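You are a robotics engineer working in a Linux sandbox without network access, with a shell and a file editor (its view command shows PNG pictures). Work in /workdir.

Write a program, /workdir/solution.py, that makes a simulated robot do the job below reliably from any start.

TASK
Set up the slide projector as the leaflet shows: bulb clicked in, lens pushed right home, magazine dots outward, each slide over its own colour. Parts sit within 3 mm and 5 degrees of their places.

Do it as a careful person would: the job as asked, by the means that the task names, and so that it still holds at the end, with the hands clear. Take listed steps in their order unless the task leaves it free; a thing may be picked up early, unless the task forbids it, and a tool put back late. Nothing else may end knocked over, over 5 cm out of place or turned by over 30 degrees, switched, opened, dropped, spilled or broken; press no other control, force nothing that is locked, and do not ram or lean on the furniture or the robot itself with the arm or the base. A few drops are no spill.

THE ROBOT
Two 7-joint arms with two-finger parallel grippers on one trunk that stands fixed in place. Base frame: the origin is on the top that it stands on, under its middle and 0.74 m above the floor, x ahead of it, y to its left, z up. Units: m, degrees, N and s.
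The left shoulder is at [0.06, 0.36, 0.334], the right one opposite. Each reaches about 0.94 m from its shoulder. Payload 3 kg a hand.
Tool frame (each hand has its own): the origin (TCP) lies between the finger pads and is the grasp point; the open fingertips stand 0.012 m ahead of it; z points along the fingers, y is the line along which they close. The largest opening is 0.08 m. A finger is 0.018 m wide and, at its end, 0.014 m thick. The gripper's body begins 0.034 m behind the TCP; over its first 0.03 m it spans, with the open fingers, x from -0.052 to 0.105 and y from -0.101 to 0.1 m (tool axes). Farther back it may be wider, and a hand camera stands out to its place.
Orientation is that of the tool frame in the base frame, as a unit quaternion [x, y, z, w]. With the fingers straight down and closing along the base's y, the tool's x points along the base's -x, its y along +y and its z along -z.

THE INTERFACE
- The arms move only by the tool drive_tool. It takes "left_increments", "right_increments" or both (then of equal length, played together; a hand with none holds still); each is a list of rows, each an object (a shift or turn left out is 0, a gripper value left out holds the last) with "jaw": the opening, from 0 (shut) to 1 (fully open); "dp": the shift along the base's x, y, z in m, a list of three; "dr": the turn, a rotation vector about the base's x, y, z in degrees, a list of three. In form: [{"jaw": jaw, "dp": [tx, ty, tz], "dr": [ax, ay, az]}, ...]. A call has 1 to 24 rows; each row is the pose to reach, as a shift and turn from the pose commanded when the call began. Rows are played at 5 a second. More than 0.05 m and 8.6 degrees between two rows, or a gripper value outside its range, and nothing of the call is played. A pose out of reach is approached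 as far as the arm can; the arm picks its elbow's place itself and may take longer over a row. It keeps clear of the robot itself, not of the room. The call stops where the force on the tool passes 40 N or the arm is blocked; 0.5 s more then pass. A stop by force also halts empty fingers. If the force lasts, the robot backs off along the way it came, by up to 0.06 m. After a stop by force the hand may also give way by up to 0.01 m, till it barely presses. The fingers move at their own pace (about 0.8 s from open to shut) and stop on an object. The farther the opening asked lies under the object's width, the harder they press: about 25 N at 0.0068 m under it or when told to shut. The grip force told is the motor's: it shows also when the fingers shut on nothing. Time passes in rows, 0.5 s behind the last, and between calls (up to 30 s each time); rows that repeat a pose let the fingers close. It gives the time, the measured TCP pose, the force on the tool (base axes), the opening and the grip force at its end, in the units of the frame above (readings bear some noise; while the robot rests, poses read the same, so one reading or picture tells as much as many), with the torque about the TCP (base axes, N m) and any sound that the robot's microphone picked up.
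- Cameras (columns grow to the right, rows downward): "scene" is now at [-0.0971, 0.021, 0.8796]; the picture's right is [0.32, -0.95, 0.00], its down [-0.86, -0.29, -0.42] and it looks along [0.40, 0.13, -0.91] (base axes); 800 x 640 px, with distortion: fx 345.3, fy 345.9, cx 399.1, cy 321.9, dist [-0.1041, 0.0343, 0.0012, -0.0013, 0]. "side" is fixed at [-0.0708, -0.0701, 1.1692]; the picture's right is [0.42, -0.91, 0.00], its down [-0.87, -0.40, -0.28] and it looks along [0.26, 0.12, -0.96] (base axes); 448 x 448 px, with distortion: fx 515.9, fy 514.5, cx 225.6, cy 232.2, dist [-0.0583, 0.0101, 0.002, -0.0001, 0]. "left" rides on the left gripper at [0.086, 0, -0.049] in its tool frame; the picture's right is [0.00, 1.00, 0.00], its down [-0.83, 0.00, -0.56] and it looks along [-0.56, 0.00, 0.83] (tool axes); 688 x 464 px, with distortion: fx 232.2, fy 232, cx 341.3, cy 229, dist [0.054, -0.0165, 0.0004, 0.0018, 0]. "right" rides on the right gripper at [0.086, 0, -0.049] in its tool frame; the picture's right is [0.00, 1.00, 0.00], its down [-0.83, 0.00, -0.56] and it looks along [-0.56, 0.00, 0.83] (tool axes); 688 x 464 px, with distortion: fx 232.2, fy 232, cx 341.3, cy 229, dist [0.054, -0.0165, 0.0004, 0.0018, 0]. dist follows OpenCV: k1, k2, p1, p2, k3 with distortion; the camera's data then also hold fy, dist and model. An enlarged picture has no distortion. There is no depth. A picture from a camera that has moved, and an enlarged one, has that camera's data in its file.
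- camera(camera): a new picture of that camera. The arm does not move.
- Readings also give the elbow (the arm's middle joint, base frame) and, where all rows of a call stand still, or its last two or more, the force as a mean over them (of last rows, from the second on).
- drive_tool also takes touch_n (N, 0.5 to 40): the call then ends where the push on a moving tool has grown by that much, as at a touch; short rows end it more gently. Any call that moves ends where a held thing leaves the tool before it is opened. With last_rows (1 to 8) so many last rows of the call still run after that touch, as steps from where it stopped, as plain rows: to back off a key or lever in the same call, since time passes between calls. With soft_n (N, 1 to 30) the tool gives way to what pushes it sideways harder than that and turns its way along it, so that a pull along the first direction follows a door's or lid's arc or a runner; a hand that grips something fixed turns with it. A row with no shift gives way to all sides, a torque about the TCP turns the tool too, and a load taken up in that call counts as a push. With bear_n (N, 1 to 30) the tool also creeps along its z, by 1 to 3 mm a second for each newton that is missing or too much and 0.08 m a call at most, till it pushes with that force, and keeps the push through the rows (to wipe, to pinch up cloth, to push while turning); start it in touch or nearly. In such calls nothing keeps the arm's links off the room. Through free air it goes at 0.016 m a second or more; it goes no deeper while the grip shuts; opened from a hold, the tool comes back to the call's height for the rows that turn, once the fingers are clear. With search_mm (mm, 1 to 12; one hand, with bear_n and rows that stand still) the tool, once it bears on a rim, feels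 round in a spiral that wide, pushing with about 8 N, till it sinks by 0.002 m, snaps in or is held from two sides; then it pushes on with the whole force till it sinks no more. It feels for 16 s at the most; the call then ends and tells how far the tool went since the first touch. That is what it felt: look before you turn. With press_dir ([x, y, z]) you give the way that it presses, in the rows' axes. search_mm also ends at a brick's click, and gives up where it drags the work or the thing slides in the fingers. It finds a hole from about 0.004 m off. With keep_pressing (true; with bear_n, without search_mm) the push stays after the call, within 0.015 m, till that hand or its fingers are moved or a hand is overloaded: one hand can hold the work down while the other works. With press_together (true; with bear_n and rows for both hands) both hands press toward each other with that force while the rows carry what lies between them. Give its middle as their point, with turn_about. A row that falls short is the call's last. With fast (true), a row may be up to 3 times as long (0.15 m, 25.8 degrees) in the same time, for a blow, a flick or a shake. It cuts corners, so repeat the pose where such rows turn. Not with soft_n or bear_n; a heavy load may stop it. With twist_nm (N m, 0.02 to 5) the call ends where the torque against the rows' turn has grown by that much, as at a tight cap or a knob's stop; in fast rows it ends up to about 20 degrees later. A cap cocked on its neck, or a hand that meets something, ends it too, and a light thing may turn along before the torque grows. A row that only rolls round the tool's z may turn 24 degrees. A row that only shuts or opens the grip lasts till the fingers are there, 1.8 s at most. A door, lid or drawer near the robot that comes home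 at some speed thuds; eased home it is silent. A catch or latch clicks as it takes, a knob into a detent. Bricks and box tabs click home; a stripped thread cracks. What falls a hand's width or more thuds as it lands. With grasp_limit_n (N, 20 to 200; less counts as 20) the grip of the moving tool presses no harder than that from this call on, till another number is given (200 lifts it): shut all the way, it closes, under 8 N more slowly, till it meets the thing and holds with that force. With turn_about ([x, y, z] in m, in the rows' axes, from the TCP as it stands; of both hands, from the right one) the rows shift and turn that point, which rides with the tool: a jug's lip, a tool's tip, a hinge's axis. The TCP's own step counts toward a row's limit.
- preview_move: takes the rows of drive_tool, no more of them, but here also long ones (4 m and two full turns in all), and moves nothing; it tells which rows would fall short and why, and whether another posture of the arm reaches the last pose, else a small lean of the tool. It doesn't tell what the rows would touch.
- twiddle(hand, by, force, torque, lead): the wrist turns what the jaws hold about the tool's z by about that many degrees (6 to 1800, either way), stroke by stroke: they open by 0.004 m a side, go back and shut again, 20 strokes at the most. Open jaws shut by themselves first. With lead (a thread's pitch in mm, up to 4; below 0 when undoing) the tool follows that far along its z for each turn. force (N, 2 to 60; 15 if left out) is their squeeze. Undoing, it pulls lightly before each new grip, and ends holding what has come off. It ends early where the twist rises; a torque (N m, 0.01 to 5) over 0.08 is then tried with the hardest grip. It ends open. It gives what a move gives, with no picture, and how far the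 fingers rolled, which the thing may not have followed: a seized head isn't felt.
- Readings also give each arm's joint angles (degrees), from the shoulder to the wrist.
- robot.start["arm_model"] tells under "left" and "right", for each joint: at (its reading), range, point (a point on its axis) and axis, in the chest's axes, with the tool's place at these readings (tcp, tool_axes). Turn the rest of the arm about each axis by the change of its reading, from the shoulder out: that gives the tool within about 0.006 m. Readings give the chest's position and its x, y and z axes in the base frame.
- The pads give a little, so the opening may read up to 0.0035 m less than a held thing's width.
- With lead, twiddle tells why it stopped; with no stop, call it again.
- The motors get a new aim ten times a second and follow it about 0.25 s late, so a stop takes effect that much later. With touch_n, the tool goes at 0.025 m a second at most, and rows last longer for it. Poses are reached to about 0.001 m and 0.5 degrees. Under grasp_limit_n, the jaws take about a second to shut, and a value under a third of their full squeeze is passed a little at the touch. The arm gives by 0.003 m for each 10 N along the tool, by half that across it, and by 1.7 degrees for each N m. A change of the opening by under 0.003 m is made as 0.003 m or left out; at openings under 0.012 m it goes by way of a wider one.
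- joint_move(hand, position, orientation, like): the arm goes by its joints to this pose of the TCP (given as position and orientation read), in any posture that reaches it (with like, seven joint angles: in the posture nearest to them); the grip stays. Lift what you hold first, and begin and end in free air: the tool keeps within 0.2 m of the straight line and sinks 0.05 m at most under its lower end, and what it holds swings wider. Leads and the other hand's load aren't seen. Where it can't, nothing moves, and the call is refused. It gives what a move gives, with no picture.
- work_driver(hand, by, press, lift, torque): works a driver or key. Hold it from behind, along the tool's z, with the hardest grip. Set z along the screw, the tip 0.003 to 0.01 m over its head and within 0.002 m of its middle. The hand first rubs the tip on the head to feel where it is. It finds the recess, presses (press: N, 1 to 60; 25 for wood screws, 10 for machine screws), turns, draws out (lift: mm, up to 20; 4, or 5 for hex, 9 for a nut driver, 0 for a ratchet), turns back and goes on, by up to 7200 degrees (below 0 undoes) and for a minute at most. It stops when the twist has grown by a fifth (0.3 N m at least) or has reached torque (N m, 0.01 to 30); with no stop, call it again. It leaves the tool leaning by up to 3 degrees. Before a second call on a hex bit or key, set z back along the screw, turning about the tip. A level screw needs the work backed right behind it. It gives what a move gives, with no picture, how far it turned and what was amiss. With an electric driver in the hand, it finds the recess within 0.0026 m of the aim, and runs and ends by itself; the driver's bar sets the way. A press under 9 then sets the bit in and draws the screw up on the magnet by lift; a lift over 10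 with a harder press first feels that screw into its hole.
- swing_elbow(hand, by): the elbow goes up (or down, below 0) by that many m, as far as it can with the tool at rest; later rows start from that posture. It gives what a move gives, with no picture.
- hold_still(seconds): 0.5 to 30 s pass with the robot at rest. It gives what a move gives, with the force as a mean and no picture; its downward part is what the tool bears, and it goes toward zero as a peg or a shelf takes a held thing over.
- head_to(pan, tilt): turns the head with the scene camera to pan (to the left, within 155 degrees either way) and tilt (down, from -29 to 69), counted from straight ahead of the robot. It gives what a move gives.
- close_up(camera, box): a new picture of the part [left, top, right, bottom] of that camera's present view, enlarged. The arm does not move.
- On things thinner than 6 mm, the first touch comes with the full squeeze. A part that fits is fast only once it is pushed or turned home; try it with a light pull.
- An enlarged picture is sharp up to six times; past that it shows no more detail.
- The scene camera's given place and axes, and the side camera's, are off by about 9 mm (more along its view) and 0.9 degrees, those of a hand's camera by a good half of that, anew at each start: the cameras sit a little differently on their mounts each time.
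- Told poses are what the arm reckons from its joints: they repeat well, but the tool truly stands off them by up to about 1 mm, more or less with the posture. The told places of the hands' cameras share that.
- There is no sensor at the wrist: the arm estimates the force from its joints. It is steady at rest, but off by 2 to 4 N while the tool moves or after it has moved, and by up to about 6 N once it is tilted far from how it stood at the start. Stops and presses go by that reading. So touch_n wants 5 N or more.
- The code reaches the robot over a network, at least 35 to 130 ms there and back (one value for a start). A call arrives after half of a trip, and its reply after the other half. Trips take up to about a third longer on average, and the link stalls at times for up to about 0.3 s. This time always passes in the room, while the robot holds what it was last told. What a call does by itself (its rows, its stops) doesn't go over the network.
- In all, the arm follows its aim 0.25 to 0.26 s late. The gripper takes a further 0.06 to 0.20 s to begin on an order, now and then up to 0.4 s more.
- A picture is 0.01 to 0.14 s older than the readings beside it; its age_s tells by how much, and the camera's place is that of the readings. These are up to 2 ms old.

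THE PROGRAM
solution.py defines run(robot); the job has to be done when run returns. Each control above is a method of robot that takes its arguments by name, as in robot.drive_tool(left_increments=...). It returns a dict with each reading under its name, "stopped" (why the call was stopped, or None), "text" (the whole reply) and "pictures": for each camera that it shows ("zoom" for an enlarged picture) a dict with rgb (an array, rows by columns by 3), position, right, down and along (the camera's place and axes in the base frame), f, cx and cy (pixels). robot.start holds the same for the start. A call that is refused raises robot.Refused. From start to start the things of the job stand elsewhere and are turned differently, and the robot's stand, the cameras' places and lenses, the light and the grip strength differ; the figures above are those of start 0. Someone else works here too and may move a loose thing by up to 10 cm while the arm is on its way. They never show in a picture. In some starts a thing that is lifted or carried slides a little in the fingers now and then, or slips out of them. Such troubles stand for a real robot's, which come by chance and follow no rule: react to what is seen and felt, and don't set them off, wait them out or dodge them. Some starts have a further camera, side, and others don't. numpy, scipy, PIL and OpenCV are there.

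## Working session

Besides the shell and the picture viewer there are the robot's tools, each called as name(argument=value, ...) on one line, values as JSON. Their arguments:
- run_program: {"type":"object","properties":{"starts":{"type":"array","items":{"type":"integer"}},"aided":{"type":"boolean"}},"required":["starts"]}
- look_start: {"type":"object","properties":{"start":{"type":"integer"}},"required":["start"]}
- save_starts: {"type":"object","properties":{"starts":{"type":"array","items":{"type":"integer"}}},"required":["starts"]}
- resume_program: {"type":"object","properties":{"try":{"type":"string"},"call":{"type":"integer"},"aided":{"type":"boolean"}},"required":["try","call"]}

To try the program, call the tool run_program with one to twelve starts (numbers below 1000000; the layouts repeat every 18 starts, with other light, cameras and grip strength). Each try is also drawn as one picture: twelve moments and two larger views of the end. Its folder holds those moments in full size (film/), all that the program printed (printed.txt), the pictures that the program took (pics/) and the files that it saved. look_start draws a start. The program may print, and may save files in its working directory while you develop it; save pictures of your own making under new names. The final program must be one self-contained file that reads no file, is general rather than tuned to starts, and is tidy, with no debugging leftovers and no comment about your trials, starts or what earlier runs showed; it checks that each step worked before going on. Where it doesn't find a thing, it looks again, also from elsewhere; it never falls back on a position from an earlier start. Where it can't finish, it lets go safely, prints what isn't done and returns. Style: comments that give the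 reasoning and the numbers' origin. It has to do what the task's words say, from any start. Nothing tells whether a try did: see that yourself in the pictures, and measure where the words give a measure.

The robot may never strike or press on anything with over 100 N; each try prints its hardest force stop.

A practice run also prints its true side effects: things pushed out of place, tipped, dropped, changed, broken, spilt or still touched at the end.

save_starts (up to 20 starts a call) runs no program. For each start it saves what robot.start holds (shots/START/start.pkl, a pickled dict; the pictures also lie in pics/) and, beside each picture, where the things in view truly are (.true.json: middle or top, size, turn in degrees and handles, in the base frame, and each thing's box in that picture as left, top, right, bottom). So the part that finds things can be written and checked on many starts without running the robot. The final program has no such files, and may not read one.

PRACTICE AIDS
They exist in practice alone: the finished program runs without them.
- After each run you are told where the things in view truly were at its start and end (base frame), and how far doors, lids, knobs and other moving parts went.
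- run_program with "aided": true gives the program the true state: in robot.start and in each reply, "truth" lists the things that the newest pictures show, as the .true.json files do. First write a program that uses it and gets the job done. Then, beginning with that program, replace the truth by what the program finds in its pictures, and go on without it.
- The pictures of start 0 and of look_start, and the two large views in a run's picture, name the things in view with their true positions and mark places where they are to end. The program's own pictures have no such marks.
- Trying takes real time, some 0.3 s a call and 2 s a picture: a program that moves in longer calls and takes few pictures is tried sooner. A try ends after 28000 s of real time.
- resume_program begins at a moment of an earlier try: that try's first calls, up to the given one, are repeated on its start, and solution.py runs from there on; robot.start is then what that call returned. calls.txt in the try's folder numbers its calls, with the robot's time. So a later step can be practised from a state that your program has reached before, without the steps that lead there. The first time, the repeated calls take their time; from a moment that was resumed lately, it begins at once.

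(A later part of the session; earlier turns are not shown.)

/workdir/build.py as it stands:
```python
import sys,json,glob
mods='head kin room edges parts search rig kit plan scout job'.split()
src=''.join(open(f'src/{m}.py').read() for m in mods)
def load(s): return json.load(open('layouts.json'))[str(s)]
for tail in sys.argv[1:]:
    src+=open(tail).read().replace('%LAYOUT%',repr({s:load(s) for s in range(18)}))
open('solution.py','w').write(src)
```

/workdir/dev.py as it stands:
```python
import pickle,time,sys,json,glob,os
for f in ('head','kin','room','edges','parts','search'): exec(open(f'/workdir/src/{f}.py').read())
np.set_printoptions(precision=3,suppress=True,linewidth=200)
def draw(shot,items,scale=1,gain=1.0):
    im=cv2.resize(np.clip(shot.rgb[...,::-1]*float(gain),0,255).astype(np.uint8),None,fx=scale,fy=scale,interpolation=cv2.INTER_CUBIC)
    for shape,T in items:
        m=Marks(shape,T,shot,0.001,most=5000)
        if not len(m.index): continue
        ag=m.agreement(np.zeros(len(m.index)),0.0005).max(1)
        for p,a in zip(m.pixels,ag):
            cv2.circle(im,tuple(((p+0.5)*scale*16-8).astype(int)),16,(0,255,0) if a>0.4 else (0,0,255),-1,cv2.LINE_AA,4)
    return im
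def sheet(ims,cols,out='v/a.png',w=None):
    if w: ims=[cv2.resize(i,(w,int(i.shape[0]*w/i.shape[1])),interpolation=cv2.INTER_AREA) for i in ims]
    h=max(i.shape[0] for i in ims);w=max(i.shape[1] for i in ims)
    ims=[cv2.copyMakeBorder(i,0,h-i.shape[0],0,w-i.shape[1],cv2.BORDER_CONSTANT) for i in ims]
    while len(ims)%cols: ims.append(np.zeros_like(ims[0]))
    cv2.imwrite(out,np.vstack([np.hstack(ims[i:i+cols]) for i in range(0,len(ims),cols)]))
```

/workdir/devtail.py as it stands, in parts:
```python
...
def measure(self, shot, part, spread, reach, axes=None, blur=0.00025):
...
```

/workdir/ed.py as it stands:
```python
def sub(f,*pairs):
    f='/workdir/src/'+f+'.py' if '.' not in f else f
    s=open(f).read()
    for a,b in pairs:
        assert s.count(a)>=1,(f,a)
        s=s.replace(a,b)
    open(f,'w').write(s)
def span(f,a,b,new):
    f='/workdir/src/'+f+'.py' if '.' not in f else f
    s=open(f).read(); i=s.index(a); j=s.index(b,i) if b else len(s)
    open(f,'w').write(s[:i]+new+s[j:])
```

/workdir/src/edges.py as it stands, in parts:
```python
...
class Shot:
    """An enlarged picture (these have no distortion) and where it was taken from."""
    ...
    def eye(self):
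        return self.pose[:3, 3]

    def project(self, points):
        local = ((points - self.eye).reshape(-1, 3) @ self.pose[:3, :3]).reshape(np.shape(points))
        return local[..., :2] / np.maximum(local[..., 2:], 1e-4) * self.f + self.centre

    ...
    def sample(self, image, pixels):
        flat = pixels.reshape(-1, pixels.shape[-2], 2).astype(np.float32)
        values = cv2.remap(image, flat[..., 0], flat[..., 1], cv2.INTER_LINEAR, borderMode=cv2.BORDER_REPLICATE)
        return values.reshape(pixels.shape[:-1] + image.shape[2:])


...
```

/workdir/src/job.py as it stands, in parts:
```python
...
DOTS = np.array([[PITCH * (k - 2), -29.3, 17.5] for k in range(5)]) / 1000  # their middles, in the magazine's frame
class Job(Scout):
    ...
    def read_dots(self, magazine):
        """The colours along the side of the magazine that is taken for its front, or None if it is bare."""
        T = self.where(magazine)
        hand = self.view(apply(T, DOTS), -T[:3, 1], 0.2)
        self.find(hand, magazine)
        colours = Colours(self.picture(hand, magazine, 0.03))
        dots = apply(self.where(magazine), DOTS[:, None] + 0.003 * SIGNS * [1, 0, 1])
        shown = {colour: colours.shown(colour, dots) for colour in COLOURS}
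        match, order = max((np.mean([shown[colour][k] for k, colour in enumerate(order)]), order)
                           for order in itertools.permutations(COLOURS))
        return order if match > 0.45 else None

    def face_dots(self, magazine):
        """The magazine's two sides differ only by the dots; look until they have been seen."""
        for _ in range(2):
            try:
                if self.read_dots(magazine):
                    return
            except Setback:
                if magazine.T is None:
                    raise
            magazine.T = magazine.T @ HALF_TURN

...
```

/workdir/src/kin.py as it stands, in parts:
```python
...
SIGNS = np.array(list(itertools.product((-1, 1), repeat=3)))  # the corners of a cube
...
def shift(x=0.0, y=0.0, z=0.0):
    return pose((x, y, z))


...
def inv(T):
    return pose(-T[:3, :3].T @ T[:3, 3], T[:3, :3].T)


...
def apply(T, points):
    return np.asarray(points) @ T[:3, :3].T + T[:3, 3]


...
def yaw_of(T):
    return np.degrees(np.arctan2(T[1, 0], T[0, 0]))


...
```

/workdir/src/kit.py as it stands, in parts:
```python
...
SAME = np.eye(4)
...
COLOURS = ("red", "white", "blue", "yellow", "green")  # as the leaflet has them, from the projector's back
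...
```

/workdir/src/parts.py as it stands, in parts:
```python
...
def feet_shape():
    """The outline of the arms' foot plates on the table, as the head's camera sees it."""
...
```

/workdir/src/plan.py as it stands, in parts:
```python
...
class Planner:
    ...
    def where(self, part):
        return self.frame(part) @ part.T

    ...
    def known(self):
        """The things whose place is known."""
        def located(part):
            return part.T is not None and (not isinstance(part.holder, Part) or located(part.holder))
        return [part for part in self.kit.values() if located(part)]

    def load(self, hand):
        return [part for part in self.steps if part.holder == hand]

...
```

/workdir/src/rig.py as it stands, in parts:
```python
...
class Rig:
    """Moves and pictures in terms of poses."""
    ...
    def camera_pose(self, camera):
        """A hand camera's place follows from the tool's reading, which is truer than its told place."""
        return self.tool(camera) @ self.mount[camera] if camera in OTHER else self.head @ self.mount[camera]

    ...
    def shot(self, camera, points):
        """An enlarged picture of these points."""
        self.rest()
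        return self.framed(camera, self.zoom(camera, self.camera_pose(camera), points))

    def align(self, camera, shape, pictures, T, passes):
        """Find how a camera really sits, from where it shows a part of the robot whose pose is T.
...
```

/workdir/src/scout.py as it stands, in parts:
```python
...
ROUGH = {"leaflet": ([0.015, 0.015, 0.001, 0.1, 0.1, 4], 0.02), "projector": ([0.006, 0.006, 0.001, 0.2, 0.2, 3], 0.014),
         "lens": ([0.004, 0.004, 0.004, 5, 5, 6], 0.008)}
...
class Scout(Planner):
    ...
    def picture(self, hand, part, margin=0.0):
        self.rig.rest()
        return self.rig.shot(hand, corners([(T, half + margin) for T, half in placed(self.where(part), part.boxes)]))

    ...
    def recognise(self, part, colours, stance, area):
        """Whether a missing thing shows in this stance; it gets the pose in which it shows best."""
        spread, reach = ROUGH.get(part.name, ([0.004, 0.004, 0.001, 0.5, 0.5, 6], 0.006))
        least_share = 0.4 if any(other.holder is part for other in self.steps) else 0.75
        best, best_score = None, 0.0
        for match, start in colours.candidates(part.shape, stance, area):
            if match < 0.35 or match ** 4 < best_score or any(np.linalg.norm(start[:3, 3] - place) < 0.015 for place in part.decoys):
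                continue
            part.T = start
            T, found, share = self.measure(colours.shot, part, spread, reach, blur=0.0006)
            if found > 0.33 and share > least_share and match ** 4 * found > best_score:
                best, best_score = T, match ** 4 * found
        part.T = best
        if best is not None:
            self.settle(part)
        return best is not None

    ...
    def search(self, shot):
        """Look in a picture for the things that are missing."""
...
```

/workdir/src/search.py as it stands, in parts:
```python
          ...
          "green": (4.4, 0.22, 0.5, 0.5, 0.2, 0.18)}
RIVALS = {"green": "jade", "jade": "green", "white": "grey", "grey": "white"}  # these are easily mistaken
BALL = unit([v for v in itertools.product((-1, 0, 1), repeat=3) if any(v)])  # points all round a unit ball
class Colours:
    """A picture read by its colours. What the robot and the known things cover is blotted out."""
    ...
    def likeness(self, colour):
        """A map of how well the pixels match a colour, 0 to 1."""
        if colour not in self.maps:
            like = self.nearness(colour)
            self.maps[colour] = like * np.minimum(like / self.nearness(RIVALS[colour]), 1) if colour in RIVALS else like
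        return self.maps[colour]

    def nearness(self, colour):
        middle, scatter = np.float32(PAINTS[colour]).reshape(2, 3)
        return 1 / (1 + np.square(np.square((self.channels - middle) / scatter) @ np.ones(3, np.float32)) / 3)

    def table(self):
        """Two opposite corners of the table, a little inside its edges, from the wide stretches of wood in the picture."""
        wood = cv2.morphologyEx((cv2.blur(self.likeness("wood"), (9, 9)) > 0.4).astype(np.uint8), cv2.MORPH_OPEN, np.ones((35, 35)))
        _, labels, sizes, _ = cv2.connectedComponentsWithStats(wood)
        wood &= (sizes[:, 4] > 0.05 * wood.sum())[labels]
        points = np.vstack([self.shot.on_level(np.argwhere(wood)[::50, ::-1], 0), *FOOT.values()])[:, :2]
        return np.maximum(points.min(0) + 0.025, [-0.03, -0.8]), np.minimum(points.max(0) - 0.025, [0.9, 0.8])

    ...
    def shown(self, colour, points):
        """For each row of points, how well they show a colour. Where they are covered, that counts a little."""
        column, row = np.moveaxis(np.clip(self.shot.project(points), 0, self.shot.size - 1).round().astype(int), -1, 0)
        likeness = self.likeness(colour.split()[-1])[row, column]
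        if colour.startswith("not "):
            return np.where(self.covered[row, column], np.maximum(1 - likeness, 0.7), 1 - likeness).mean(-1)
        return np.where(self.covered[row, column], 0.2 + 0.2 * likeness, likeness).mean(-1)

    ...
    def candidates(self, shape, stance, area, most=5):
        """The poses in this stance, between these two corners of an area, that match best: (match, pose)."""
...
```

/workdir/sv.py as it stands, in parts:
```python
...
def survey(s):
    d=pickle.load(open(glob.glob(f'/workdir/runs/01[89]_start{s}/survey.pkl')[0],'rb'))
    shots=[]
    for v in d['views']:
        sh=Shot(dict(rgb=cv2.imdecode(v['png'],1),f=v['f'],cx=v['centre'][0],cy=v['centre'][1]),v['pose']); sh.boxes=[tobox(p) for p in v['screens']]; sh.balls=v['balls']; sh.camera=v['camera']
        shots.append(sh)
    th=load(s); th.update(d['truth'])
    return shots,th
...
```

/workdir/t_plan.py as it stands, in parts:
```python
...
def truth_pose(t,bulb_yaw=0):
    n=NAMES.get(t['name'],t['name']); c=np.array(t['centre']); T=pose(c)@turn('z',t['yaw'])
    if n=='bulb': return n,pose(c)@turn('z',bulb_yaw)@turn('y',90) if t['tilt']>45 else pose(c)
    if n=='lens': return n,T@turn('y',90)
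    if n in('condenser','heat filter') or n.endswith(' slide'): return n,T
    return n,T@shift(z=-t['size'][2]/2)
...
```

```bash
cd /workdir/runs/022_start5; head -n 135 printed.txt | cut -c1-210; ls | head -80 | tr '\n' ' '
```

```text
   calibrate -> left True [ 87.4   2.1 -53.4]
   calibrate -> right True [ 84.5  -0.4 -49. ]
  survey  t 11 real 5
   overview -> True
   survey -> leaflet [632  26   1]; projector [252 -29   1] d1; cover [394 205   0] d2; magazine [ 411 -424    0] d2; lens [ 522 -281   21] d5; red slide [ 269 -295   29] d2; blue slide [ 267 -331   29] d2; yel
== install bulb t 12 real 14
  inspect projector t 12 real 14
      > unlike [ 8. -0. -8. -0.  1.  0. -0.]
    f001_projector refine found 0.51 share 0.99 moved [ 1.3  1.2 -0.3] [ 0.2 -0.   0.1] vs truth [0.6 1.8 0.3]
   plan_pick -> bulb 14.6 left grip w57 c3.0 visit 0.6 [  1.  29. -11. 123.  12.  77.   1.]
    f002_bulb refine found 0.68 share 1.00 moved [-1.  -1.4  0.5] [ 0.   0.  -1.9] vs truth [ 0.2 -0.3  0.5]
   has_room -> left True
   grasp -> width 56.0
    f003_bulb check_hold found 0.73 share 0.86 moved [ 0.4 -0.2 -0.2] [-0.3  0.1  0. ] vs truth [0.1 0.2 1.1]
  set_down bulb t 42 real 26
      > drive_tool 51.6 stopped in row 8 (left hand): TOUCH
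    f004_bulb refine found 0.65 share 1.00 moved [-4.2 -5.7  0.5] [ 0.   0.  -0.4] vs truth [-0.2  0.3  0.5]
   plan_pick -> bulb 6.53 left grip w28 c3.7 visit 0.8 [ 10.  26.  -9. 131. -29.  69. -19.]
    f005_bulb refine found 0.65 share 1.00 moved [ 0.5 -0.2  0.3] [ 0.1  0.1 -0. ] vs truth [0.3 0.2 0.7]
   has_room -> left True
   grasp -> width 27.0
    f006_bulb check_hold found 0.79 share 0.84 moved [ 0.2 -0.   0.6] [ 0.3  0.3 -0.2] vs truth [ 0.1 -0.2  0.7]
  put_in bulb visit 1.9 [  49.   12.   29.  134.  -14.   74. -183.] t 71 real 43
    f007_bulb check_hold found 0.71 share 0.84 moved [ 0.5 -0.   0.4] [ 0.2 -0.1 -0.1] vs truth [-0.2 -1.5  0.6]
    f008_projector check_home found 0.51 share 0.59 moved [-0.1 -1.3 -0.4] [-0.   0.   0.1] vs truth [ 0.5  0.5 -0.1]
    f009_bulb check_hold found 0.71 share 0.84 moved [ 0.6 -0.1  0.3] [ 0.2 -0.4 -0.1] vs truth [ 0.8 -0.7  0.4]
    f010_projector check_home found 0.48 share 0.57 moved [ 0.1  0.3 -0.1] [-0.   0.  -0.1] vs truth [ 0.5  0.8 -0.2]
      > drive_tool 88.5 stopped in row 6 (left hand): TOUCH
      > drive_tool 90.8 heard: snap
      > drive_tool 90.8 stopped in row 9 (left hand): TOUCH
   push_home -> True off [-0.5 -1.   1.7] force [-0.3, -4.9, -1.0]
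    f011_bulb check_seat found 0.72 share 0.82 moved [-0.5 -1.6  1.3] [-0.6  0.  -0. ] vs truth [ 0.1 -1.7  0.3]
== install condenser t 95 real 58
   plan_pick -> condenser 10.3 right grip w10 c4.0 visit 2.3 [ 39.  34.  27. 112.  33.  41.  64.]
      > unlike [-10.  -0.  10.   0.  -0.  -0.   0.]
    f012_condenser refine found 0.75 share 1.00 moved [-0.7 -3.3 -0. ] [-0.  -0.   4.3] vs truth [-0.5 -1.  -0.1]
    f013_heat_filter refine found 0.68 share 1.00 moved [-0.  -1.5  0.1] [ 0.  0. -1.] vs truth [-0.2 -1.   0. ]
   has_room -> right True
   grasp -> width 9.2
    f014_condenser check_hold found 0.79 share 0.78 moved [ 0.2 -0.   0.1] [-0.1 -0.8  0.1] vs truth [ 0.1 -0.7 -0.4]
  put_in condenser visit 3.9 [ 36.  14.  40. 128. -19.  78.  -5.] t 122 real 69
    f015_condenser check_hold found 0.96 share 0.76 moved [-0.3 -0.1  0.4] [-0.   0.1 -0. ] vs truth [ 0.5 -0.3 -0.5]
    f016_projector check_home found 0.58 share 0.86 moved [-0.3 -1.8  0.5] [-0.1 -0.  -0. ] vs truth [ 0.2 -1.   0.3]
    f017_condenser check_hold found 0.94 share 0.78 moved [ 0.3 -0.   0.2] [ 0.  -0.  -0.1] vs truth [-0.1 -1.3  0.1]
    f018_projector check_home found 0.64 share 0.50 moved [-0.1 -0.  -0.1] [-0.1 -0.   0. ] vs truth [ 0.1 -1.   0.2]
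      > drive_tool 138.7 stopped in row 8 (right hand): TOUCH
   push_home -> True off [0.3 0.6 0. ] force [-0.3, 2.1, -0.3]
    f019_condenser check_seat found 0.96 share 1.00 moved [ 0.1 -0.7 -0.3] [-0.   0.  -0.3] vs truth [ 0.1 -1.5 -0.3]
== install heat filter t 143 real 81
   plan_pick -> heat filter 8.91 right grip w52 c0.6 visit 5.6 [  52.   22.   20.  130. -102.    9.  -78.]
      > unlike [-8.  0.  8. -0. -1.  0.  0.]
    f020_heat_filter refine found 0.83 share 1.00 moved [-0.1  0.1 -0.1] [-0.1  0.   0. ] vs truth [-0.3 -0.9 -0. ]
   has_room -> right True
   grasp -> width 51.6
    f021_heat_filter check_hold found 0.81 share 0.85 moved [-0.3  0.   0.4] [-0.   0.4 -0.4] vs truth [-0.5 -1.1 -0.1]
  put_in heat filter visit 3.3 [ 36.   3.  20. 141.  26.  59.  34.] t 164 real 90
    f022_heat_filter check_hold found 0.81 share 0.85 moved [-0.6  0.   0.5] [-0.   0.6 -0.4] vs truth [ 0.  -1.1 -0.2]
    f023_projector check_home found 0.56 share 0.71 moved [-1.  -0.3 -0.4] [-0.   0.1 -0.1] vs truth [-0.9 -1.3 -0.2]
    f024_heat_filter check_hold found 0.83 share 0.85 moved [-0.6  0.   0.5] [ 0.   0.7 -0.3] vs truth [-0.  -1.  -0.4]
    f025_projector check_home found 0.55 share 0.52 moved [0.1 0.4 0.1] [-0.  0. -0.] vs truth [-0.8 -0.9 -0.1]
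      > drive_tool 183.5 stopped in row 8 (right hand): TOUCH
   push_home -> True off [0.5 0.3 0.9] force [-0.2, 0.5, 1.6]
    f026_heat_filter check_seat found 0.89 share 0.97 moved [-0.1 -0.5  0.5] [0.2 0.2 0.4] vs truth [-0.8 -0.6  0.3]
== install cover t 188 real 105
   plan_pick -> cover 4.07 right grip w14 c1.1 visit 1.8 [ 50.  22.   7. 121.  51.  25.  87.]
    f027_cover refine found 0.86 share 0.91 moved [-0.7 -1.3 -1.2] [-0.   0.1 -0.4] vs truth [ 0.1  0.4 -0.9]
   has_room -> right True
   grasp -> width 13.8
    f028_cover check_hold found 0.87 share 0.67 moved [ 0.5 -0.  -0.6] [ 0.2 -0.   0.1] vs truth [-0.4 -0.9 -1.5]
  put_in cover visit 1.4 [  8. -13.  51. 142.  36.  71.  33.] t 203 real 113
    f029_cover check_hold found 0.79 share 0.67 moved [ 0.6  0.  -0.3] [ 0.  -0.2  0.1] vs truth [ 0.4 -0.6 -1.5]
    f030_projector check_home found 0.65 share 0.22 moved [-0.9  0.  -0.2] [0.  0.  0.2] vs truth [-1.7 -0.9 -0.2]
    f031_cover check_hold found 0.77 share 0.67 moved [ 0.6  0.  -0.3] [ 0.  -0.2  0.1] vs truth [-0.1 -0.9 -0.7]
    f032_projector check_home found 0.63 share 0.02 moved [0.4 0.  0. ] [-0.  0.  0.] vs truth [-1.2 -0.9 -0.2]
      > drive_tool 220.5 stopped in row 9 (right hand): TOUCH
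   push_home -> True off [ 0.6  0.2 -1.5] force [1.8, 1.0, 0.9]
    f033_cover check_seat found 0.88 share 0.88 moved [ 0.1  0.4 -0.7] [ 0.1  0.  -0.1] vs truth [-0.5 -0.6 -1. ]
== install lens t 225 real 128
   plan_pick -> lens 3.71 right grip w46 c0.1 visit 2.1 [  2.  15.  14. 139. -42.  32. -12.]
    f034_lens refine found 0.74 share 1.00 moved [-5.1 -0.1  1.6] [-2.5  1.2 -2.4] vs truth [-0.7 -0.3  0.1]
   has_room -> right True
   grasp -> width 44.8
    f035_lens check_hold found 0.56 share 0.96 moved [-0.2  0.   0.4] [-0.   0.1  0.1] vs truth [-0.7 -0.1 -0.5]
  put_in lens visit 1.6 [ 27.  17.  20. 128.   6.  47.  38.] t 242 real 136
    f036_lens check_hold found 0.64 share 0.96 moved [-0.2 -0.   0.5] [0.  0.3 0. ] vs truth [-0.2 -0.6  0.2]
    f037_projector check_home found 0.59 share 0.35 moved [0.6 0.2 0.3] [-0.   0.  -0.2] vs truth [-1.1 -0.7  0.1]
    f038_lens check_hold found 0.62 share 0.96 moved [-0.3 -0.1  0.4] [0.  0.  0.1] vs truth [-0.1 -1.  -0.5]
    f039_projector check_home found 0.56 share 0.38 moved [0.1 0.1 0. ] [0. 0. 0.] vs truth [-1.  -0.6  0.1]
      > drive_tool 259.2 stopped in row 10 (right hand): TOUCH
   push_home -> True off [ 0.4 -0.   0.4] force [-0.5, 0.8, -0.3]
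    f040_lens check_seat found 0.61 share 0.63 moved [ 1.3 -0.  -0.4] [-0.1  1.2 -0. ] vs truth [-0.8 -0.2  0.5]
== install magazine t 264 real 150
      > unlike [-12.  -1.  11.   0.  -1.  -1.   0.]
    f041_magazine refine found 0.79 share 1.00 moved [-3.   2.  -0.9] [ 0.1  0.3 -0.2] vs truth [-1.3  0.3 -0.7]
   read_dots -> magazine None
    f042_magazine refine found 0.78 share 1.00 moved [ 0.4 -0.6  0.4] [ 0.1 -0.   0.3] vs truth [-0.9 -0.3 -0.4]
   read_dots -> magazine None
   plan_pick -> magazine 6.16 right grip w58 c0.1 visit 1.2 [ -15.    4.   -1.  154.   15.   29. -147.]
    f043_magazine refine found 0.85 share 1.00 moved [ 0.4  0.6 -0.1] [-0.1 -0.1 -0.2] vs truth [-0.5  0.3 -0.5]
   has_room -> right True
   grasp -> width 58.0
    f044_magazine check_hold found 0.86 share 0.97 moved [ 0.3 -0.   0.2] [-0.1 -0.1 -0.4] vs truth [-1.2 -0.5 -0.2]
  put_in magazine visit 4.8 [  28.   -8.   21.  161.   28.   33. -160.] t 292 real 164
    f045_magazine check_hold found 0.87 share 0.97 moved [ 0.2 -0.   0.2] [-0.1 -0.1 -0.3] vs truth [ 0.   0.7 -0.4]
    f046_projector check_home found 0.71 share 0.36 moved [ 0.6 -0.1 -0.4] [ 0.1 -0.   0.2] vs truth [-0.3 -0.6 -0.2]
    f047_magazine check_hold found 0.87 share 0.97 moved [ 0.3 -0.   0.2] [-0.1 -0.  -0.3] vs truth [0.1 0.7 0.1]
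    f048_projector check_home found 0.73 share 0.14 moved [-0.3  0.   0. ] [-0.  -0.  -0.1] vs truth [-0.6 -0.6 -0.2]
      > drive_tool 304.7 stopped in row 8 (right hand): TOUCH
   push_home -> True off [ 0.  -0.1  0.2] force [0.7, 0.5, 3.0]
    f049_magazine check_seat found 0.85 share 0.95 moved [ 0.9 -0.9 -0. ] [ 0.1 -0.3 -0.3] vs truth [ 0.3 -0.3 -0.1]
    f050_magazine refine found 0.80 share 0.88 moved [ 0.5 -1.  -0.6] [-0.  -0.3 -0. ] vs truth [-0.1 -0.4 -0.7]
   read_dots -> magazine None
Setback: the magazine's dots don't face outward.
  recover  t 314 real 178
  survey  t 314 real 178
   overview -> True
   survey -> leaflet [632  26   1]; projector [252 -31   0] d1; red slide [ 269 -295   29] d2; blue slide [ 267 -331   29] d2; yellow slide [ 272 -223   29] d1; green slide [ 270 -259   29] d2; white slide [ 27
== install magazine t 321 real 187
    f051_magazine refine found 0.79 share 0.91 moved [-0.8  0.9  1.4] [ 0.5  0.5 -0.1] vs truth [-0.9  0.5  0.7]
   read_dots -> magazine None
    f052_magazine refine found 0.70 share 0.90 moved [ 1.4  0.8 -1. ] [-0.3 -0.6  0.1] vs truth [ 0.5  1.2 -0.3]
   read_dots -> magazine None
   plan_pick -> magazine inf None None None
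  clear_way magazine t 344 real 196
Setback: no hand has room to take the magazine.
  recover  t 344 real 196
  survey  t 344 real 196
   overview -> True
   survey -> leaflet [632  26   1]; projector [252 -31   0] d1; red slide [ 269 -295   29] d2; blue slide [ 267 -331   29] d2; yellow slide [ 272 -223   29] d1; green slide [ 270 -259   29] d2; white slide [ 27
== install magazine t 350 real 204
    f053_magazine refine found 0.74 share 0.91 moved [-2.3  0.1  0. ] [-0.8  1.   0.3] vs truth [-1.8  1.3 -0.3]
   read_dots -> magazine None
    f054_magazine refine found 0.59 share 0.89 moved [ 2.5 -0.2 -0. ] [-0.4 -0.9  0.9] vs truth [ 0.7  1.1 -0.3]
   read_dots -> magazine None
   plan_pick -> magazine inf None None None
calls.txt f001_projector.jpg f001_projector.pkl f002_bulb.jpg f002_bulb.pkl f003_bulb.jpg f003_bulb.pkl f004_bulb.jpg f004_bulb.pkl f005_bulb.jpg f005_bulb.pkl f006_bulb.jpg f006_bulb.pkl f007_bulb.jpg f007_bulb.pkl f008_projector.jpg f008_projector.pkl f009_bulb.jpg f009_bulb.pkl f010_projector.jpg f010_projector.pkl f011_bulb.jpg f011_bulb.pkl f012_condenser.jpg f012_condenser.pkl f013_heat_filter.jpg f013_heat_filter.pkl f014_condenser.jpg f014_condenser.pkl f015_condenser.jpg f015_condenser.pkl f016_projector.jpg f016_projector.pkl f017_condenser.jpg f017_condenser.pkl f018_projector.jpg f018_projector.pkl f019_condenser.jpg f019_condenser.pkl f020_heat_filter.jpg f020_heat_filter.pkl f021_heat_filter.jpg f021_heat_filter.pkl f022_heat_filter.jpg f022_heat_filter.pkl f023_projector.jpg f023_projector.pkl f024_heat_filter.jpg f024_heat_filter.pkl f025_projector.jpg f025_projector.pkl f026_heat_filter.jpg f026_heat_filter.pkl f027_cover.jpg f027_cover.pkl f028_cover.jpg f028_cover.pkl f029_cover.jpg f029_cover.pkl f030_projector.jpg f030_projector.pkl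 f031_cover.jpg f031_cover.pkl f032_projector.jpg f032_projector.pkl f033_cover.jpg f033_cover.pkl f034_lens.jpg f034_lens.pkl f035_lens.jpg f035_lens.pkl f036_lens.jpg f036_lens.pkl f037_projector.jpg f037_projector.pkl f038_lens.jpg f038_lens.pkl f039_projector.jpg f039_projector.pkl f040_lens.jpg 
```

```bash
cd /workdir; cat mont.py; ls runs/022_start5/pics | sed -n '50,75p' | tr '\n' ' '; python3 - <<'EOF'
from dev import *
d='runs/022_start5/'
sheet([cv2.imread(d+n+'.jpg') for n in ('f041_magazine','f042_magazine','f050_magazine','f001_projector')],2)
EOF
```

```text
import sys,cv2,numpy as np
# mont.py out cols width files...
out,cols,w=sys.argv[1],int(sys.argv[2]),int(sys.argv[3])
ims=[]
for f in sys.argv[4:]:
    im=cv2.imread(f); im=cv2.resize(im,(w,int(im.shape[0]*w/im.shape[1])),interpolation=cv2.INTER_AREA)
    cv2.putText(im,f.split('/')[-1][:-4],(4,16),0,0.5,(0,255,255),1); ims.append(im)
h=max(i.shape[0] for i in ims)
ims=[np.vstack([i,np.zeros((h-i.shape[0],w,3),np.uint8)]) for i in ims]
while len(ims)%cols: ims.append(np.zeros_like(ims[0]))
cv2.imwrite(out,np.vstack([np.hstack(ims[i:i+cols]) for i in range(0,len(ims),cols)]))
098_zoom.png 105_zoom.json 105_zoom.png 113_zoom.json 113_zoom.png 114_zoom.json 114_zoom.png 118_zoom.json 118_zoom.png 119_zoom.json 119_zoom.png 126_zoom.json 126_zoom.png 135_zoom.json 135_zoom.png 142_zoom.json 142_zoom.png 150_zoom.json 150_zoom.png 151_zoom.json 151_zoom.png 154_zoom.json 154_zoom.png 155_zoom.json 155_zoom.png 163_zoom.json 
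```

View /workdir/v/a.png

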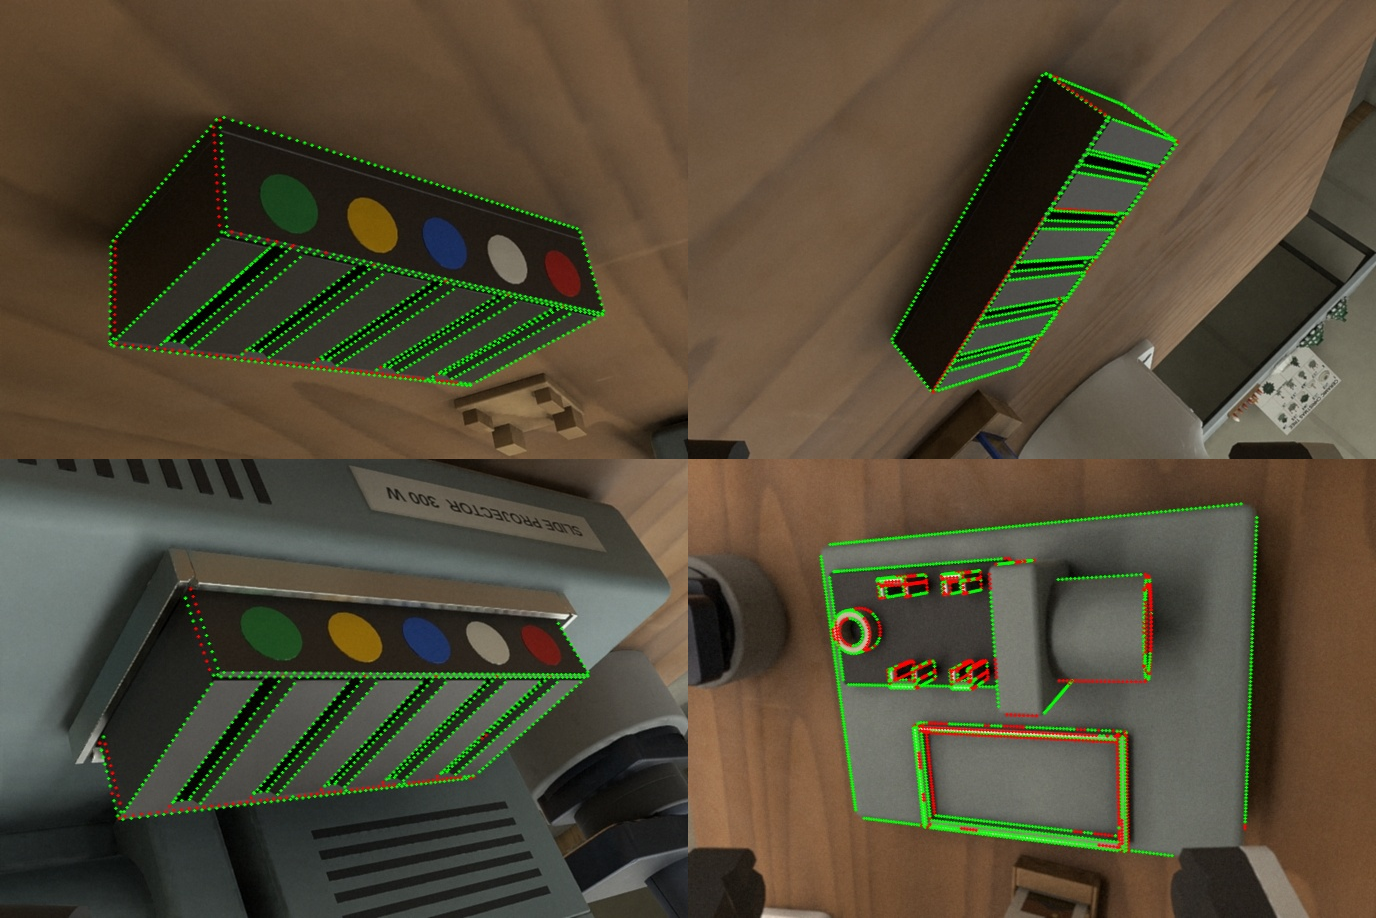

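```bash
cd /workdir; cat >> dev.py <<'EOF'
def loadshot(f):
    d=pickle.load(open(f,'rb')); s=Shot(dict(rgb=cv2.imdecode(d['jpg'],1),f=d['f'],cx=d['centre'][0],cy=d['centre'][1]),d['pose']); s.boxes,s.balls=d['boxes'],d['balls']; return s,d
def everything():
    for f in 'rig kit plan scout job'.split(): exec(open(f'/workdir/src/{f}.py').read(),globals())
EOF
cat > t27.py <<'EOF'
from dev import *
import dev; everything(); from dev import *
for n in ('f041','f042','f050'):
    s,d=loadshot('runs/022_start5/%s_magazine.pkl'%n)
    c=Colours(s); dots=apply(d['T'],DOTS[:,None]+0.003*SIGNS*[1,0,1])
    print(n,c.covered.mean(),s.sample(c.channels,s.project(dots)).mean(1),sep='\n')
    print(np.array([c.shown(k,dots) for k in COLOURS]))
EOF
python3 t27.py
```

```text
f041
0.0
[[ 4.154  1.578 -0.521]
 [ 5.145  0.292 -0.001]
 [ 4.373 -0.951 -0.126]
 [ 4.416  2.214  0.725]
 [ 4.157  0.021  0.708]]
[[0.531 0.014 0.002 0.001 0.001]
 [0.    0.926 0.001 0.    0.   ]
 [0.002 0.049 0.79  0.    0.002]
 [0.003 0.021 0.002 0.024 0.011]
 [0.    0.029 0.001 0.    0.326]]
f042
0.10267834523990475
[[3.283 0.699 0.039]
 [3.286 0.649 0.011]
 [3.303 0.68  0.026]
 [3.289 0.725 0.021]
 [3.336 0.714 0.023]]
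[[0.017 0.018 0.018 0.019 0.02 ]
 [0.001 0.001 0.001 0.001 0.001]
 [0.009 0.011 0.01  0.009 0.01 ]
 [0.012 0.011 0.012 0.012 0.013]
 [0.01  0.01  0.01  0.009 0.01 ]]
f050
0.21645260171251962
[[ 4.067  1.346 -0.442]
 [ 5.004  0.216  0.04 ]
 [ 4.293 -0.957 -0.097]
 [ 4.348  1.974  0.689]
 [ 4.079 -0.04   0.723]]
[[0.38  0.011 0.002 0.002 0.001]
 [0.2   0.575 0.001 0.    0.   ]
 [0.201 0.061 0.725 0.001 0.002]
 [0.201 0.022 0.002 0.044 0.009]
 [0.2   0.045 0.001 0.    0.196]]
```

```bash
cd /workdir; python3 - <<'EOF'
from ed import *
sub('search',("""        return 1 / (1 + np.square(np.square((self.channels - middle) / scatter) @ np.ones(3, np.float32)) / 3)
""","""        hue, channels = middle / scatter * np.float32([0, 1, 1]), self.channels / scatter
        if colour in VIVID:
            channels[..., 1:] /= np.maximum(channels @ hue / (hue @ hue), 1)[..., None]
        return 1 / (1 + np.square(np.square(channels - middle / scatter) @ np.ones(3, np.float32)) / 3)
"""),("RIVALS =","""VIVID = ("red", "blue", "yellow", "green")  # close to, these look purer still
RIVALS ="""))
span('job',"        colours = Colours(self.picture(hand, magazine, 0.03))","    def face_dots","""        shot = self.picture(hand, magazine, 0.03)
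        colours = Colours(shot)
        dots = shot.project(apply(self.where(magazine), DOTS[:, None] + 0.003 * SIGNS * [1, 0, 1]))
        shown = {colour: shot.sample(colours.likeness(colour), dots).mean(1) for colour in COLOURS}
        match, order = max((np.mean([shown[colour][k] for k, colour in enumerate(order)]), order)
                           for order in itertools.permutations(COLOURS))
        return order if match > 0.25 else None

""")
EOF
python3 t27.py; cat sv.py; (OMP_NUM_THREADS=1 python3 t25.py 36 37 38 39 40 41 42 43 44 > o1.txt 2>&1 & OMP_NUM_THREADS=1 python3 t25.py 45 46 47 48 49 50 51 52 53 > o2.txt 2>&1; wait); cat o1.txt o2.txt
```

```text
f041
0.0
[[ 4.154  1.578 -0.521]
 [ 5.145  0.292 -0.001]
 [ 4.373 -0.951 -0.126]
 [ 4.416  2.214  0.725]
 [ 4.157  0.021  0.708]]
[[0.989 0.014 0.002 0.001 0.001]
 [0.    0.926 0.001 0.    0.   ]
 [0.002 0.049 0.971 0.    0.002]
 [0.003 0.021 0.002 0.858 0.011]
 [0.    0.029 0.001 0.023 0.595]]
f042
0.10267834523990475
[[3.283 0.699 0.039]
 [3.286 0.649 0.011]
 [3.303 0.68  0.026]
 [3.289 0.725 0.021]
 [3.336 0.714 0.023]]
[[0.017 0.018 0.018 0.019 0.02 ]
 [0.001 0.001 0.001 0.001 0.001]
 [0.009 0.011 0.01  0.009 0.01 ]
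 [0.012 0.011 0.012 0.012 0.013]
 [0.01  0.01  0.01  0.009 0.01 ]]
f050
0.21645260171251962
[[ 4.067  1.346 -0.442]
 [ 5.004  0.216  0.04 ]
 [ 4.293 -0.957 -0.097]
 [ 4.348  1.974  0.689]
 [ 4.079 -0.04   0.723]]
[[0.391 0.011 0.002 0.002 0.001]
 [0.2   0.575 0.001 0.    0.   ]
 [0.201 0.061 0.915 0.001 0.002]
 [0.201 0.022 0.002 0.738 0.009]
 [0.2   0.045 0.001 0.027 0.377]]
from dev import *
for f in ('rig','kit'): exec(open(f'/workdir/src/{f}.py').read())
from t_plan import truth_pose, NAMES, load
def tobox(p):
    R=p[:3,:3].T; half=-(p[:3,3]+p[3:,3])/2; c=R@((p[3:,3]-p[:3,3])/2)
    return pose(c,R),half
def survey(s):
    d=pickle.load(open(glob.glob(f'/workdir/runs/01[89]_start{s}/survey.pkl')[0],'rb'))
    shots=[]
    for v in d['views']:
        sh=Shot(dict(rgb=cv2.imdecode(v['png'],1),f=v['f'],cx=v['centre'][0],cy=v['centre'][1]),v['pose']); sh.boxes=[tobox(p) for p in v['screens']]; sh.balls=v['balls']; sh.camera=v['camera']
        shots.append(sh)
    th=load(s); th.update(d['truth'])
    return shots,th
if __name__=='__main__':
    shots,th=survey(int(sys.argv[1]))
    cv2.imwrite('v/a.png',shots[0].rgb[...,::-1])
    sheet([s.rgb[...,::-1] for s in shots[1:]],2,'v/b.png',800)
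36 True 0.3s 6.6s [-0.02 -0.52] [0.68 0.78] ['lens d6 a9', 'condenser d2 a6', 'lamp block MISSING']
37 True 0.1s 5.9s [-0.02 -0.66] [0.74 0.66] []
38 True 0.1s 5.6s [-0.02 -0.46] [0.74 0.78] ['leaflet d6 a0', 'heat filter MISSING', 'condenser MISSING', 'bulb MISSING']
39 True 0.1s 5.5s [-0.02 -0.56] [0.74 0.76] ['lens d7 a8']
40 True 0.2s 6.7s [-0.02 -0.62] [0.68 0.72] ['lens d10 a1']
41 True 0.1s 4.9s [-0.02 -0.66] [0.72 0.66] ['leaflet d12 a0', 'magazine d12 a0', 'lens d10 a1', 'blue slide d7 a1', 'bulb d7 a9']
42 True 0.1s 4.8s [-0.02 -0.78] [0.74 0.46] ['leaflet d9 a0', 'lens d6 a3', 'green slide d9 a2']
43 True 0.1s 5.2s [-0.02 -0.56] [0.64 0.76] ['lens d9 a1', 'bulb MISSING', 'lamp block MISSING']
44 True 0.1s 6.0s [-0.02 -0.46] [0.74 0.78] ['lens d9 a2', 'bulb MISSING']
45 True 0.2s 6.1s [-0.02 -0.66] [0.74 0.66] ['lens d8 a4']
46 True 0.1s 6.4s [-0.02 -0.52] [0.74 0.78] ['leaflet d6 a0', 'condenser MISSING', 'bulb d5 a11']
47 True 0.1s 8.3s [-0.02 -0.46] [0.72 0.78] ['leaflet MISSING', 'lens d8 a1', 'condenser MISSING', 'bulb MISSING', 'lamp block MISSING']
48 True 0.2s 6.7s [-0.02 -0.66] [0.74 0.66] []
49 True 0.1s 6.0s [-0.02 -0.76] [0.74 0.56] ['green slide d464 a40', 'heat filter MISSING']
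50 True 0.1s 4.8s [-0.02 -0.62] [0.68 0.72] ['leaflet d6 a0']
51 True 0.1s 5.7s [-0.02 -0.56] [0.74 0.76] ['bulb MISSING']
52 True 0.1s 5.0s [-0.02 -0.52] [0.68 0.78] ['lens d1 a6', 'bulb MISSING', 'lamp block MISSING']
53 True 0.1s 5.3s [-0.02 -0.66] [0.74 0.66] ['lens d2 a5', 'condenser d4 a4']
```

```bash
cd /workdir; cat > t28.py <<'EOF'
from sv import *
for f in ('plan','scout'): exec(open(f'/workdir/src/{f}.py').read())
s=int(sys.argv[1]); names=sys.argv[2:]
shots,th=survey(s); tr=dict(truth_pose(t,t.get('azimuth',0)) for t in load(s).values())
rig=Rig.__new__(Rig); rig.head=shots[0].pose; rig.mount={'scene':np.eye(4)}
sh=shots[0]
ok=rig.align('scene',feet_shape(),[dict(rgb=sh.rgb,f=sh.f,cx=sh.centre[0],cy=sh.centre[1])],np.eye(4),[([0.008, 0.008, 0.009] + [0.55] * 3, 0.025, 0.0007), ([0.003] * 3 + [0.3] * 3, 0.006, 0.0007)])
sh.pose=rig.camera_pose('scene')
S=Scout(rig); r0=S.recognise
def rec(part,colours,stance,area):
    if part.name in names:
        spread, reach = ROUGH.get(part.name, ([0.004, 0.004, 0.001, 0.5, 0.5, 6], 0.006))
        print(part.name,tr[part.name][:3,3],area)
        for match,start in colours.candidates(part.shape,stance,area):
            part.T=start; T,f,share=S.measure(colours.shot,part,spread,reach,blur=0.0006); part.T=None
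            print('  match %.2f found %.2f share %.2f'%(match,f,share),T[:3,3],sh.sample(colours.channels,sh.project(apply(start,part.shape.spots[part.shape.key[0]]))[None]).mean(1))
    return r0(part,colours,stance,area)
S.recognise=rec
S.search(sh); cv2.imwrite('v/a.png',cv2.resize(sh.rgb[...,::-1],None,fx=.7,fy=.7,interpolation=cv2.INTER_AREA))
EOF
python3 t28.py 49 'green slide' 'heat filter'; cp v/a.png v/b.png; python3 t28.py 47 leaflet
```

```text
green slide [ 0.324 -0.379  0.029] (array([-0.03 , -0.769]), array([0.746, 0.577]))
  match 0.60 found 0.70 share 1.00 [0.229 0.075 0.029] [[4.393 0.212 0.315]]
  match 0.55 found 0.64 share 0.87 [ 0.321 -0.377  0.029] [[4.058 0.1   0.661]]
  match 0.45 found 0.47 share 0.80 [ 0.326 -0.358  0.029] [[4.232 0.652 0.419]]
  match 0.41 found 0.55 share 1.00 [ 0.288 -0.363  0.029] [[4.349 0.591 0.345]]
  match 0.28 found 0.26 share 0.91 [ 0.34  -0.371  0.029] [[4.442 0.365 0.277]]
heat filter [0.232 0.074 0.03 ] (array([-0.03 , -0.769]), array([0.746, 0.577]))
  match 0.21 found 0.38 share 0.86 [0.249 0.067 0.03 ] [[4.672 0.316 0.21 ]]
  match 0.27 found 0.21 share 0.76 [ 0.331 -0.362  0.03 ] [[4.392 0.703 0.276]]
  match 0.23 found 0.34 share 0.89 [ 0.307 -0.374  0.03 ] [[4.185 0.813 0.244]]
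heat filter [0.232 0.074 0.03 ] (array([-0.03 , -0.769]), array([0.746, 0.577]))
  match 0.24 found 0.36 share 0.53 [ 0.33  -0.39   0.003] [[4.33  0.687 0.216]]
  match 0.23 found 0.12 share 0.79 [ 0.307 -0.398  0.002] [[4.296 0.72  0.163]]
  match 0.23 found 0.28 share 0.56 [ 0.346 -0.394  0.002] [[3.994 0.609 0.149]]
  match 0.23 found 0.17 share 0.77 [ 0.37  -0.387  0.003] [[4.158 0.658 0.076]]
  match 0.26 found 0.59 share 0.53 [ 0.345 -0.421  0.003] [[4.413 0.345 0.212]]
leaflet [0.576 0.247 0.001] (array([-0.03 , -0.473]), array([0.739, 0.8  ]))
  match 0.79 found 0.10 share 0.91 [ 0.602  0.258 -0.   ] [[5.318 0.202 0.004]]
  match 0.65 found 0.22 share 0.87 [0.609 0.409 0.   ] [[5.206 0.234 0.01 ]]
  match 0.55 found 0.15 share 1.00 [0.504 0.256 0.   ] [[4.957 0.237 0.008]]
  match 0.52 found 0.12 share 0.96 [0.554 0.135 0.   ] [[5.113 0.233 0.012]]
  match 0.53 found 0.11 share 0.78 [0.709 0.124 0.   ] [[5.148 0.23  0.022]]
```

View /workdir/v/a.png

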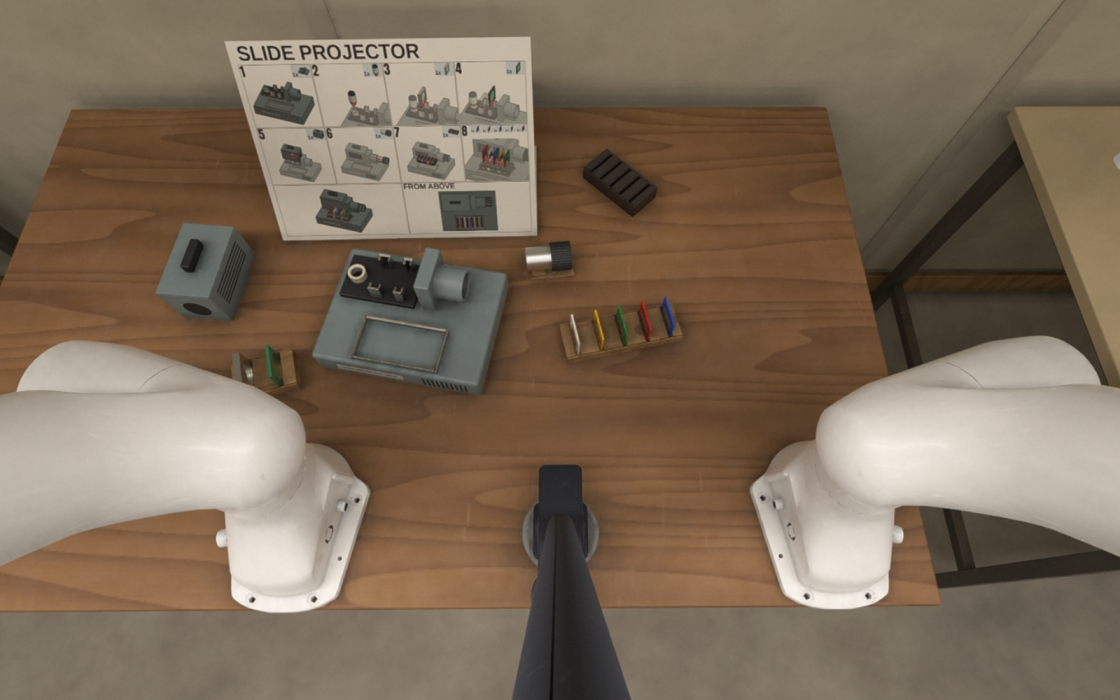

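```bash
cd /workdir; python3 - <<'EOF'
from ed import *
span('scout',"        best, best_score = None, 0.0","        part.T = best","""        mates = [other.T for other in self.known() if isinstance(other, Plate) and other.holder is None and other.home is part.home]
        best, best_score, rng = None, 0.0, np.random.default_rng(0)
        for match, start in colours.candidates(part.shape, stance, area):
            # Slides, and glasses, stand face to face in their racks.
            in_row = any((np.abs(apply(inv(T), start[:3, 3])) < [0.16, 0.012, 0.01]).all() for T in mates if isinstance(part, Plate))
            weight = match ** 4 * (3 if in_row else 1)
            if match < 0.35 or weight < best_score or any(np.linalg.norm(start[:3, 3] - place) < 0.015 for place in part.decoys):
                continue
            # Where the colours agree well, the edges get more tries, from places round about.
            for attempt in range(6 if match > 0.6 else 1):
                part.T = shift(*rng.normal(size=3) * spread[:3] * (attempt > 0)) @ start
                T, found, share = self.measure(colours.shot, part, spread, reach, blur=0.0006)
                if found > 0.33:
                    break
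            if found > 0.33 and share > least_share and weight * found > best_score:
                best, best_score = T, weight * found
""")
EOF
(OMP_NUM_THREADS=1 python3 t25.py 36 37 38 39 40 41 42 43 44 > o1.txt 2>&1 & OMP_NUM_THREADS=1 python3 t25.py 45 46 47 48 49 50 51 52 53 > o2.txt 2>&1; wait); cat o1.txt o2.txt | cut -c1-12,42-; python3 build.py devtail.py
```

```text
36 True 0.2s8] ['lens d6 a9', 'condenser d2 a6', 'lamp block MISSING']
37 True 0.1s6] []
38 True 0.1s8] ['leaflet d6 a0', 'heat filter MISSING', 'condenser MISSING', 'bulb MISSING']
39 True 0.1s6] ['lens d7 a8']
40 True 0.1s2] ['lens d10 a1']
41 True 0.1s6] ['leaflet d12 a0', 'magazine d12 a0', 'lens d10 a1', 'blue slide d7 a1', 'bulb d7 a9']
42 True 0.1s6] ['leaflet d9 a0', 'lens d6 a3', 'green slide d9 a2']
43 True 0.1s6] ['lens d9 a1', 'bulb MISSING', 'lamp block MISSING']
44 True 0.1s8] ['lens d9 a2', 'bulb MISSING']
45 True 0.1s6] ['lens d8 a4']
46 True 0.1s8] ['leaflet d6 a0', 'condenser MISSING', 'bulb d5 a11']
47 True 0.1s78] ['leaflet MISSING', 'lens d8 a1', 'condenser d559 a108', 'bulb MISSING', 'lamp block MISSING']
48 True 0.1s6] []
49 True 0.1s6] []
50 True 0.1s2] ['leaflet d6 a0']
51 True 0.1s6] ['bulb MISSING']
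52 True 0.1s8] ['lens d1 a6', 'bulb MISSING', 'lamp block MISSING']
53 True 0.1s6] ['lens d2 a5', 'condenser d4 a4']
```

```bash
cd /workdir; python3 t28.py 47 condenser; cat > t29.py <<'EOF'
exec(open('t28.py').read().split('S=Scout')[0])
S=Scout(rig); p=S.kit['leaflet']; c=Colours(sh)
ims=[]
for T0 in (tr['leaflet'],c.candidates(p.shape,SAME,c.table())[0][1]):
    p.T=T0; T,f,share=S.measure(sh,p,*ROUGH['leaflet'],blur=0.0006); print(T0[:3,3],yaw_of(T0),T[:3,3],yaw_of(T),f)
    ims.append(draw(sh,[(p.shape,T0)])[:420,250:850])
sheet(ims,2)
EOF
python3 t29.py 47
```

```text
condenser [0.226 0.459 0.03 ] (array([-0.03 , -0.473]), array([0.739, 0.8  ]))
  match 0.80 found 0.18 share 0.96 [0.229 0.535 0.03 ] [[5.047 0.308 0.004]]
  match 0.80 found 0.23 share 0.74 [0.222 0.513 0.03 ] [[5.056 0.296 0.005]]
  match 0.72 found 0.53 share 0.64 [0.226 0.461 0.03 ] [[4.977 0.243 0.015]]
  match 0.68 found 0.38 share 0.45 [0.213 0.487 0.03 ] [[5.003 0.316 0.001]]
  match 0.63 found 0.23 share 1.00 [0.546 0.227 0.03 ] [[4.976 0.198 0.006]]
condenser [0.226 0.459 0.03 ] (array([-0.03 , -0.473]), array([0.739, 0.8  ]))
  match 0.82 found 0.27 share 0.64 [0.226 0.565 0.005] [[5.089 0.277 0.003]]
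  match 0.74 found 0.19 share 1.00 [0.574 0.063 0.005] [[5.028 0.267 0.005]]
  match 0.80 found 0.24 share 0.66 [0.22  0.547 0.005] [[5.103 0.265 0.002]]
  match 0.74 found 0.32 share 1.00 [0.606 0.064 0.005] [[5.08  0.248 0.007]]
  match 0.75 found 0.30 share 1.00 [0.633 0.064 0.005] [[5.104 0.241 0.006]]
[0.576 0.247 0.001] -89.00000000000001 [0.576 0.247 0.   ] -89.01081947895376 0.6774480491712463
[0.612 0.254 0.   ] -63.40604850049151 [ 0.602  0.258 -0.   ] -62.34956028718351 0.10248355646777552
```

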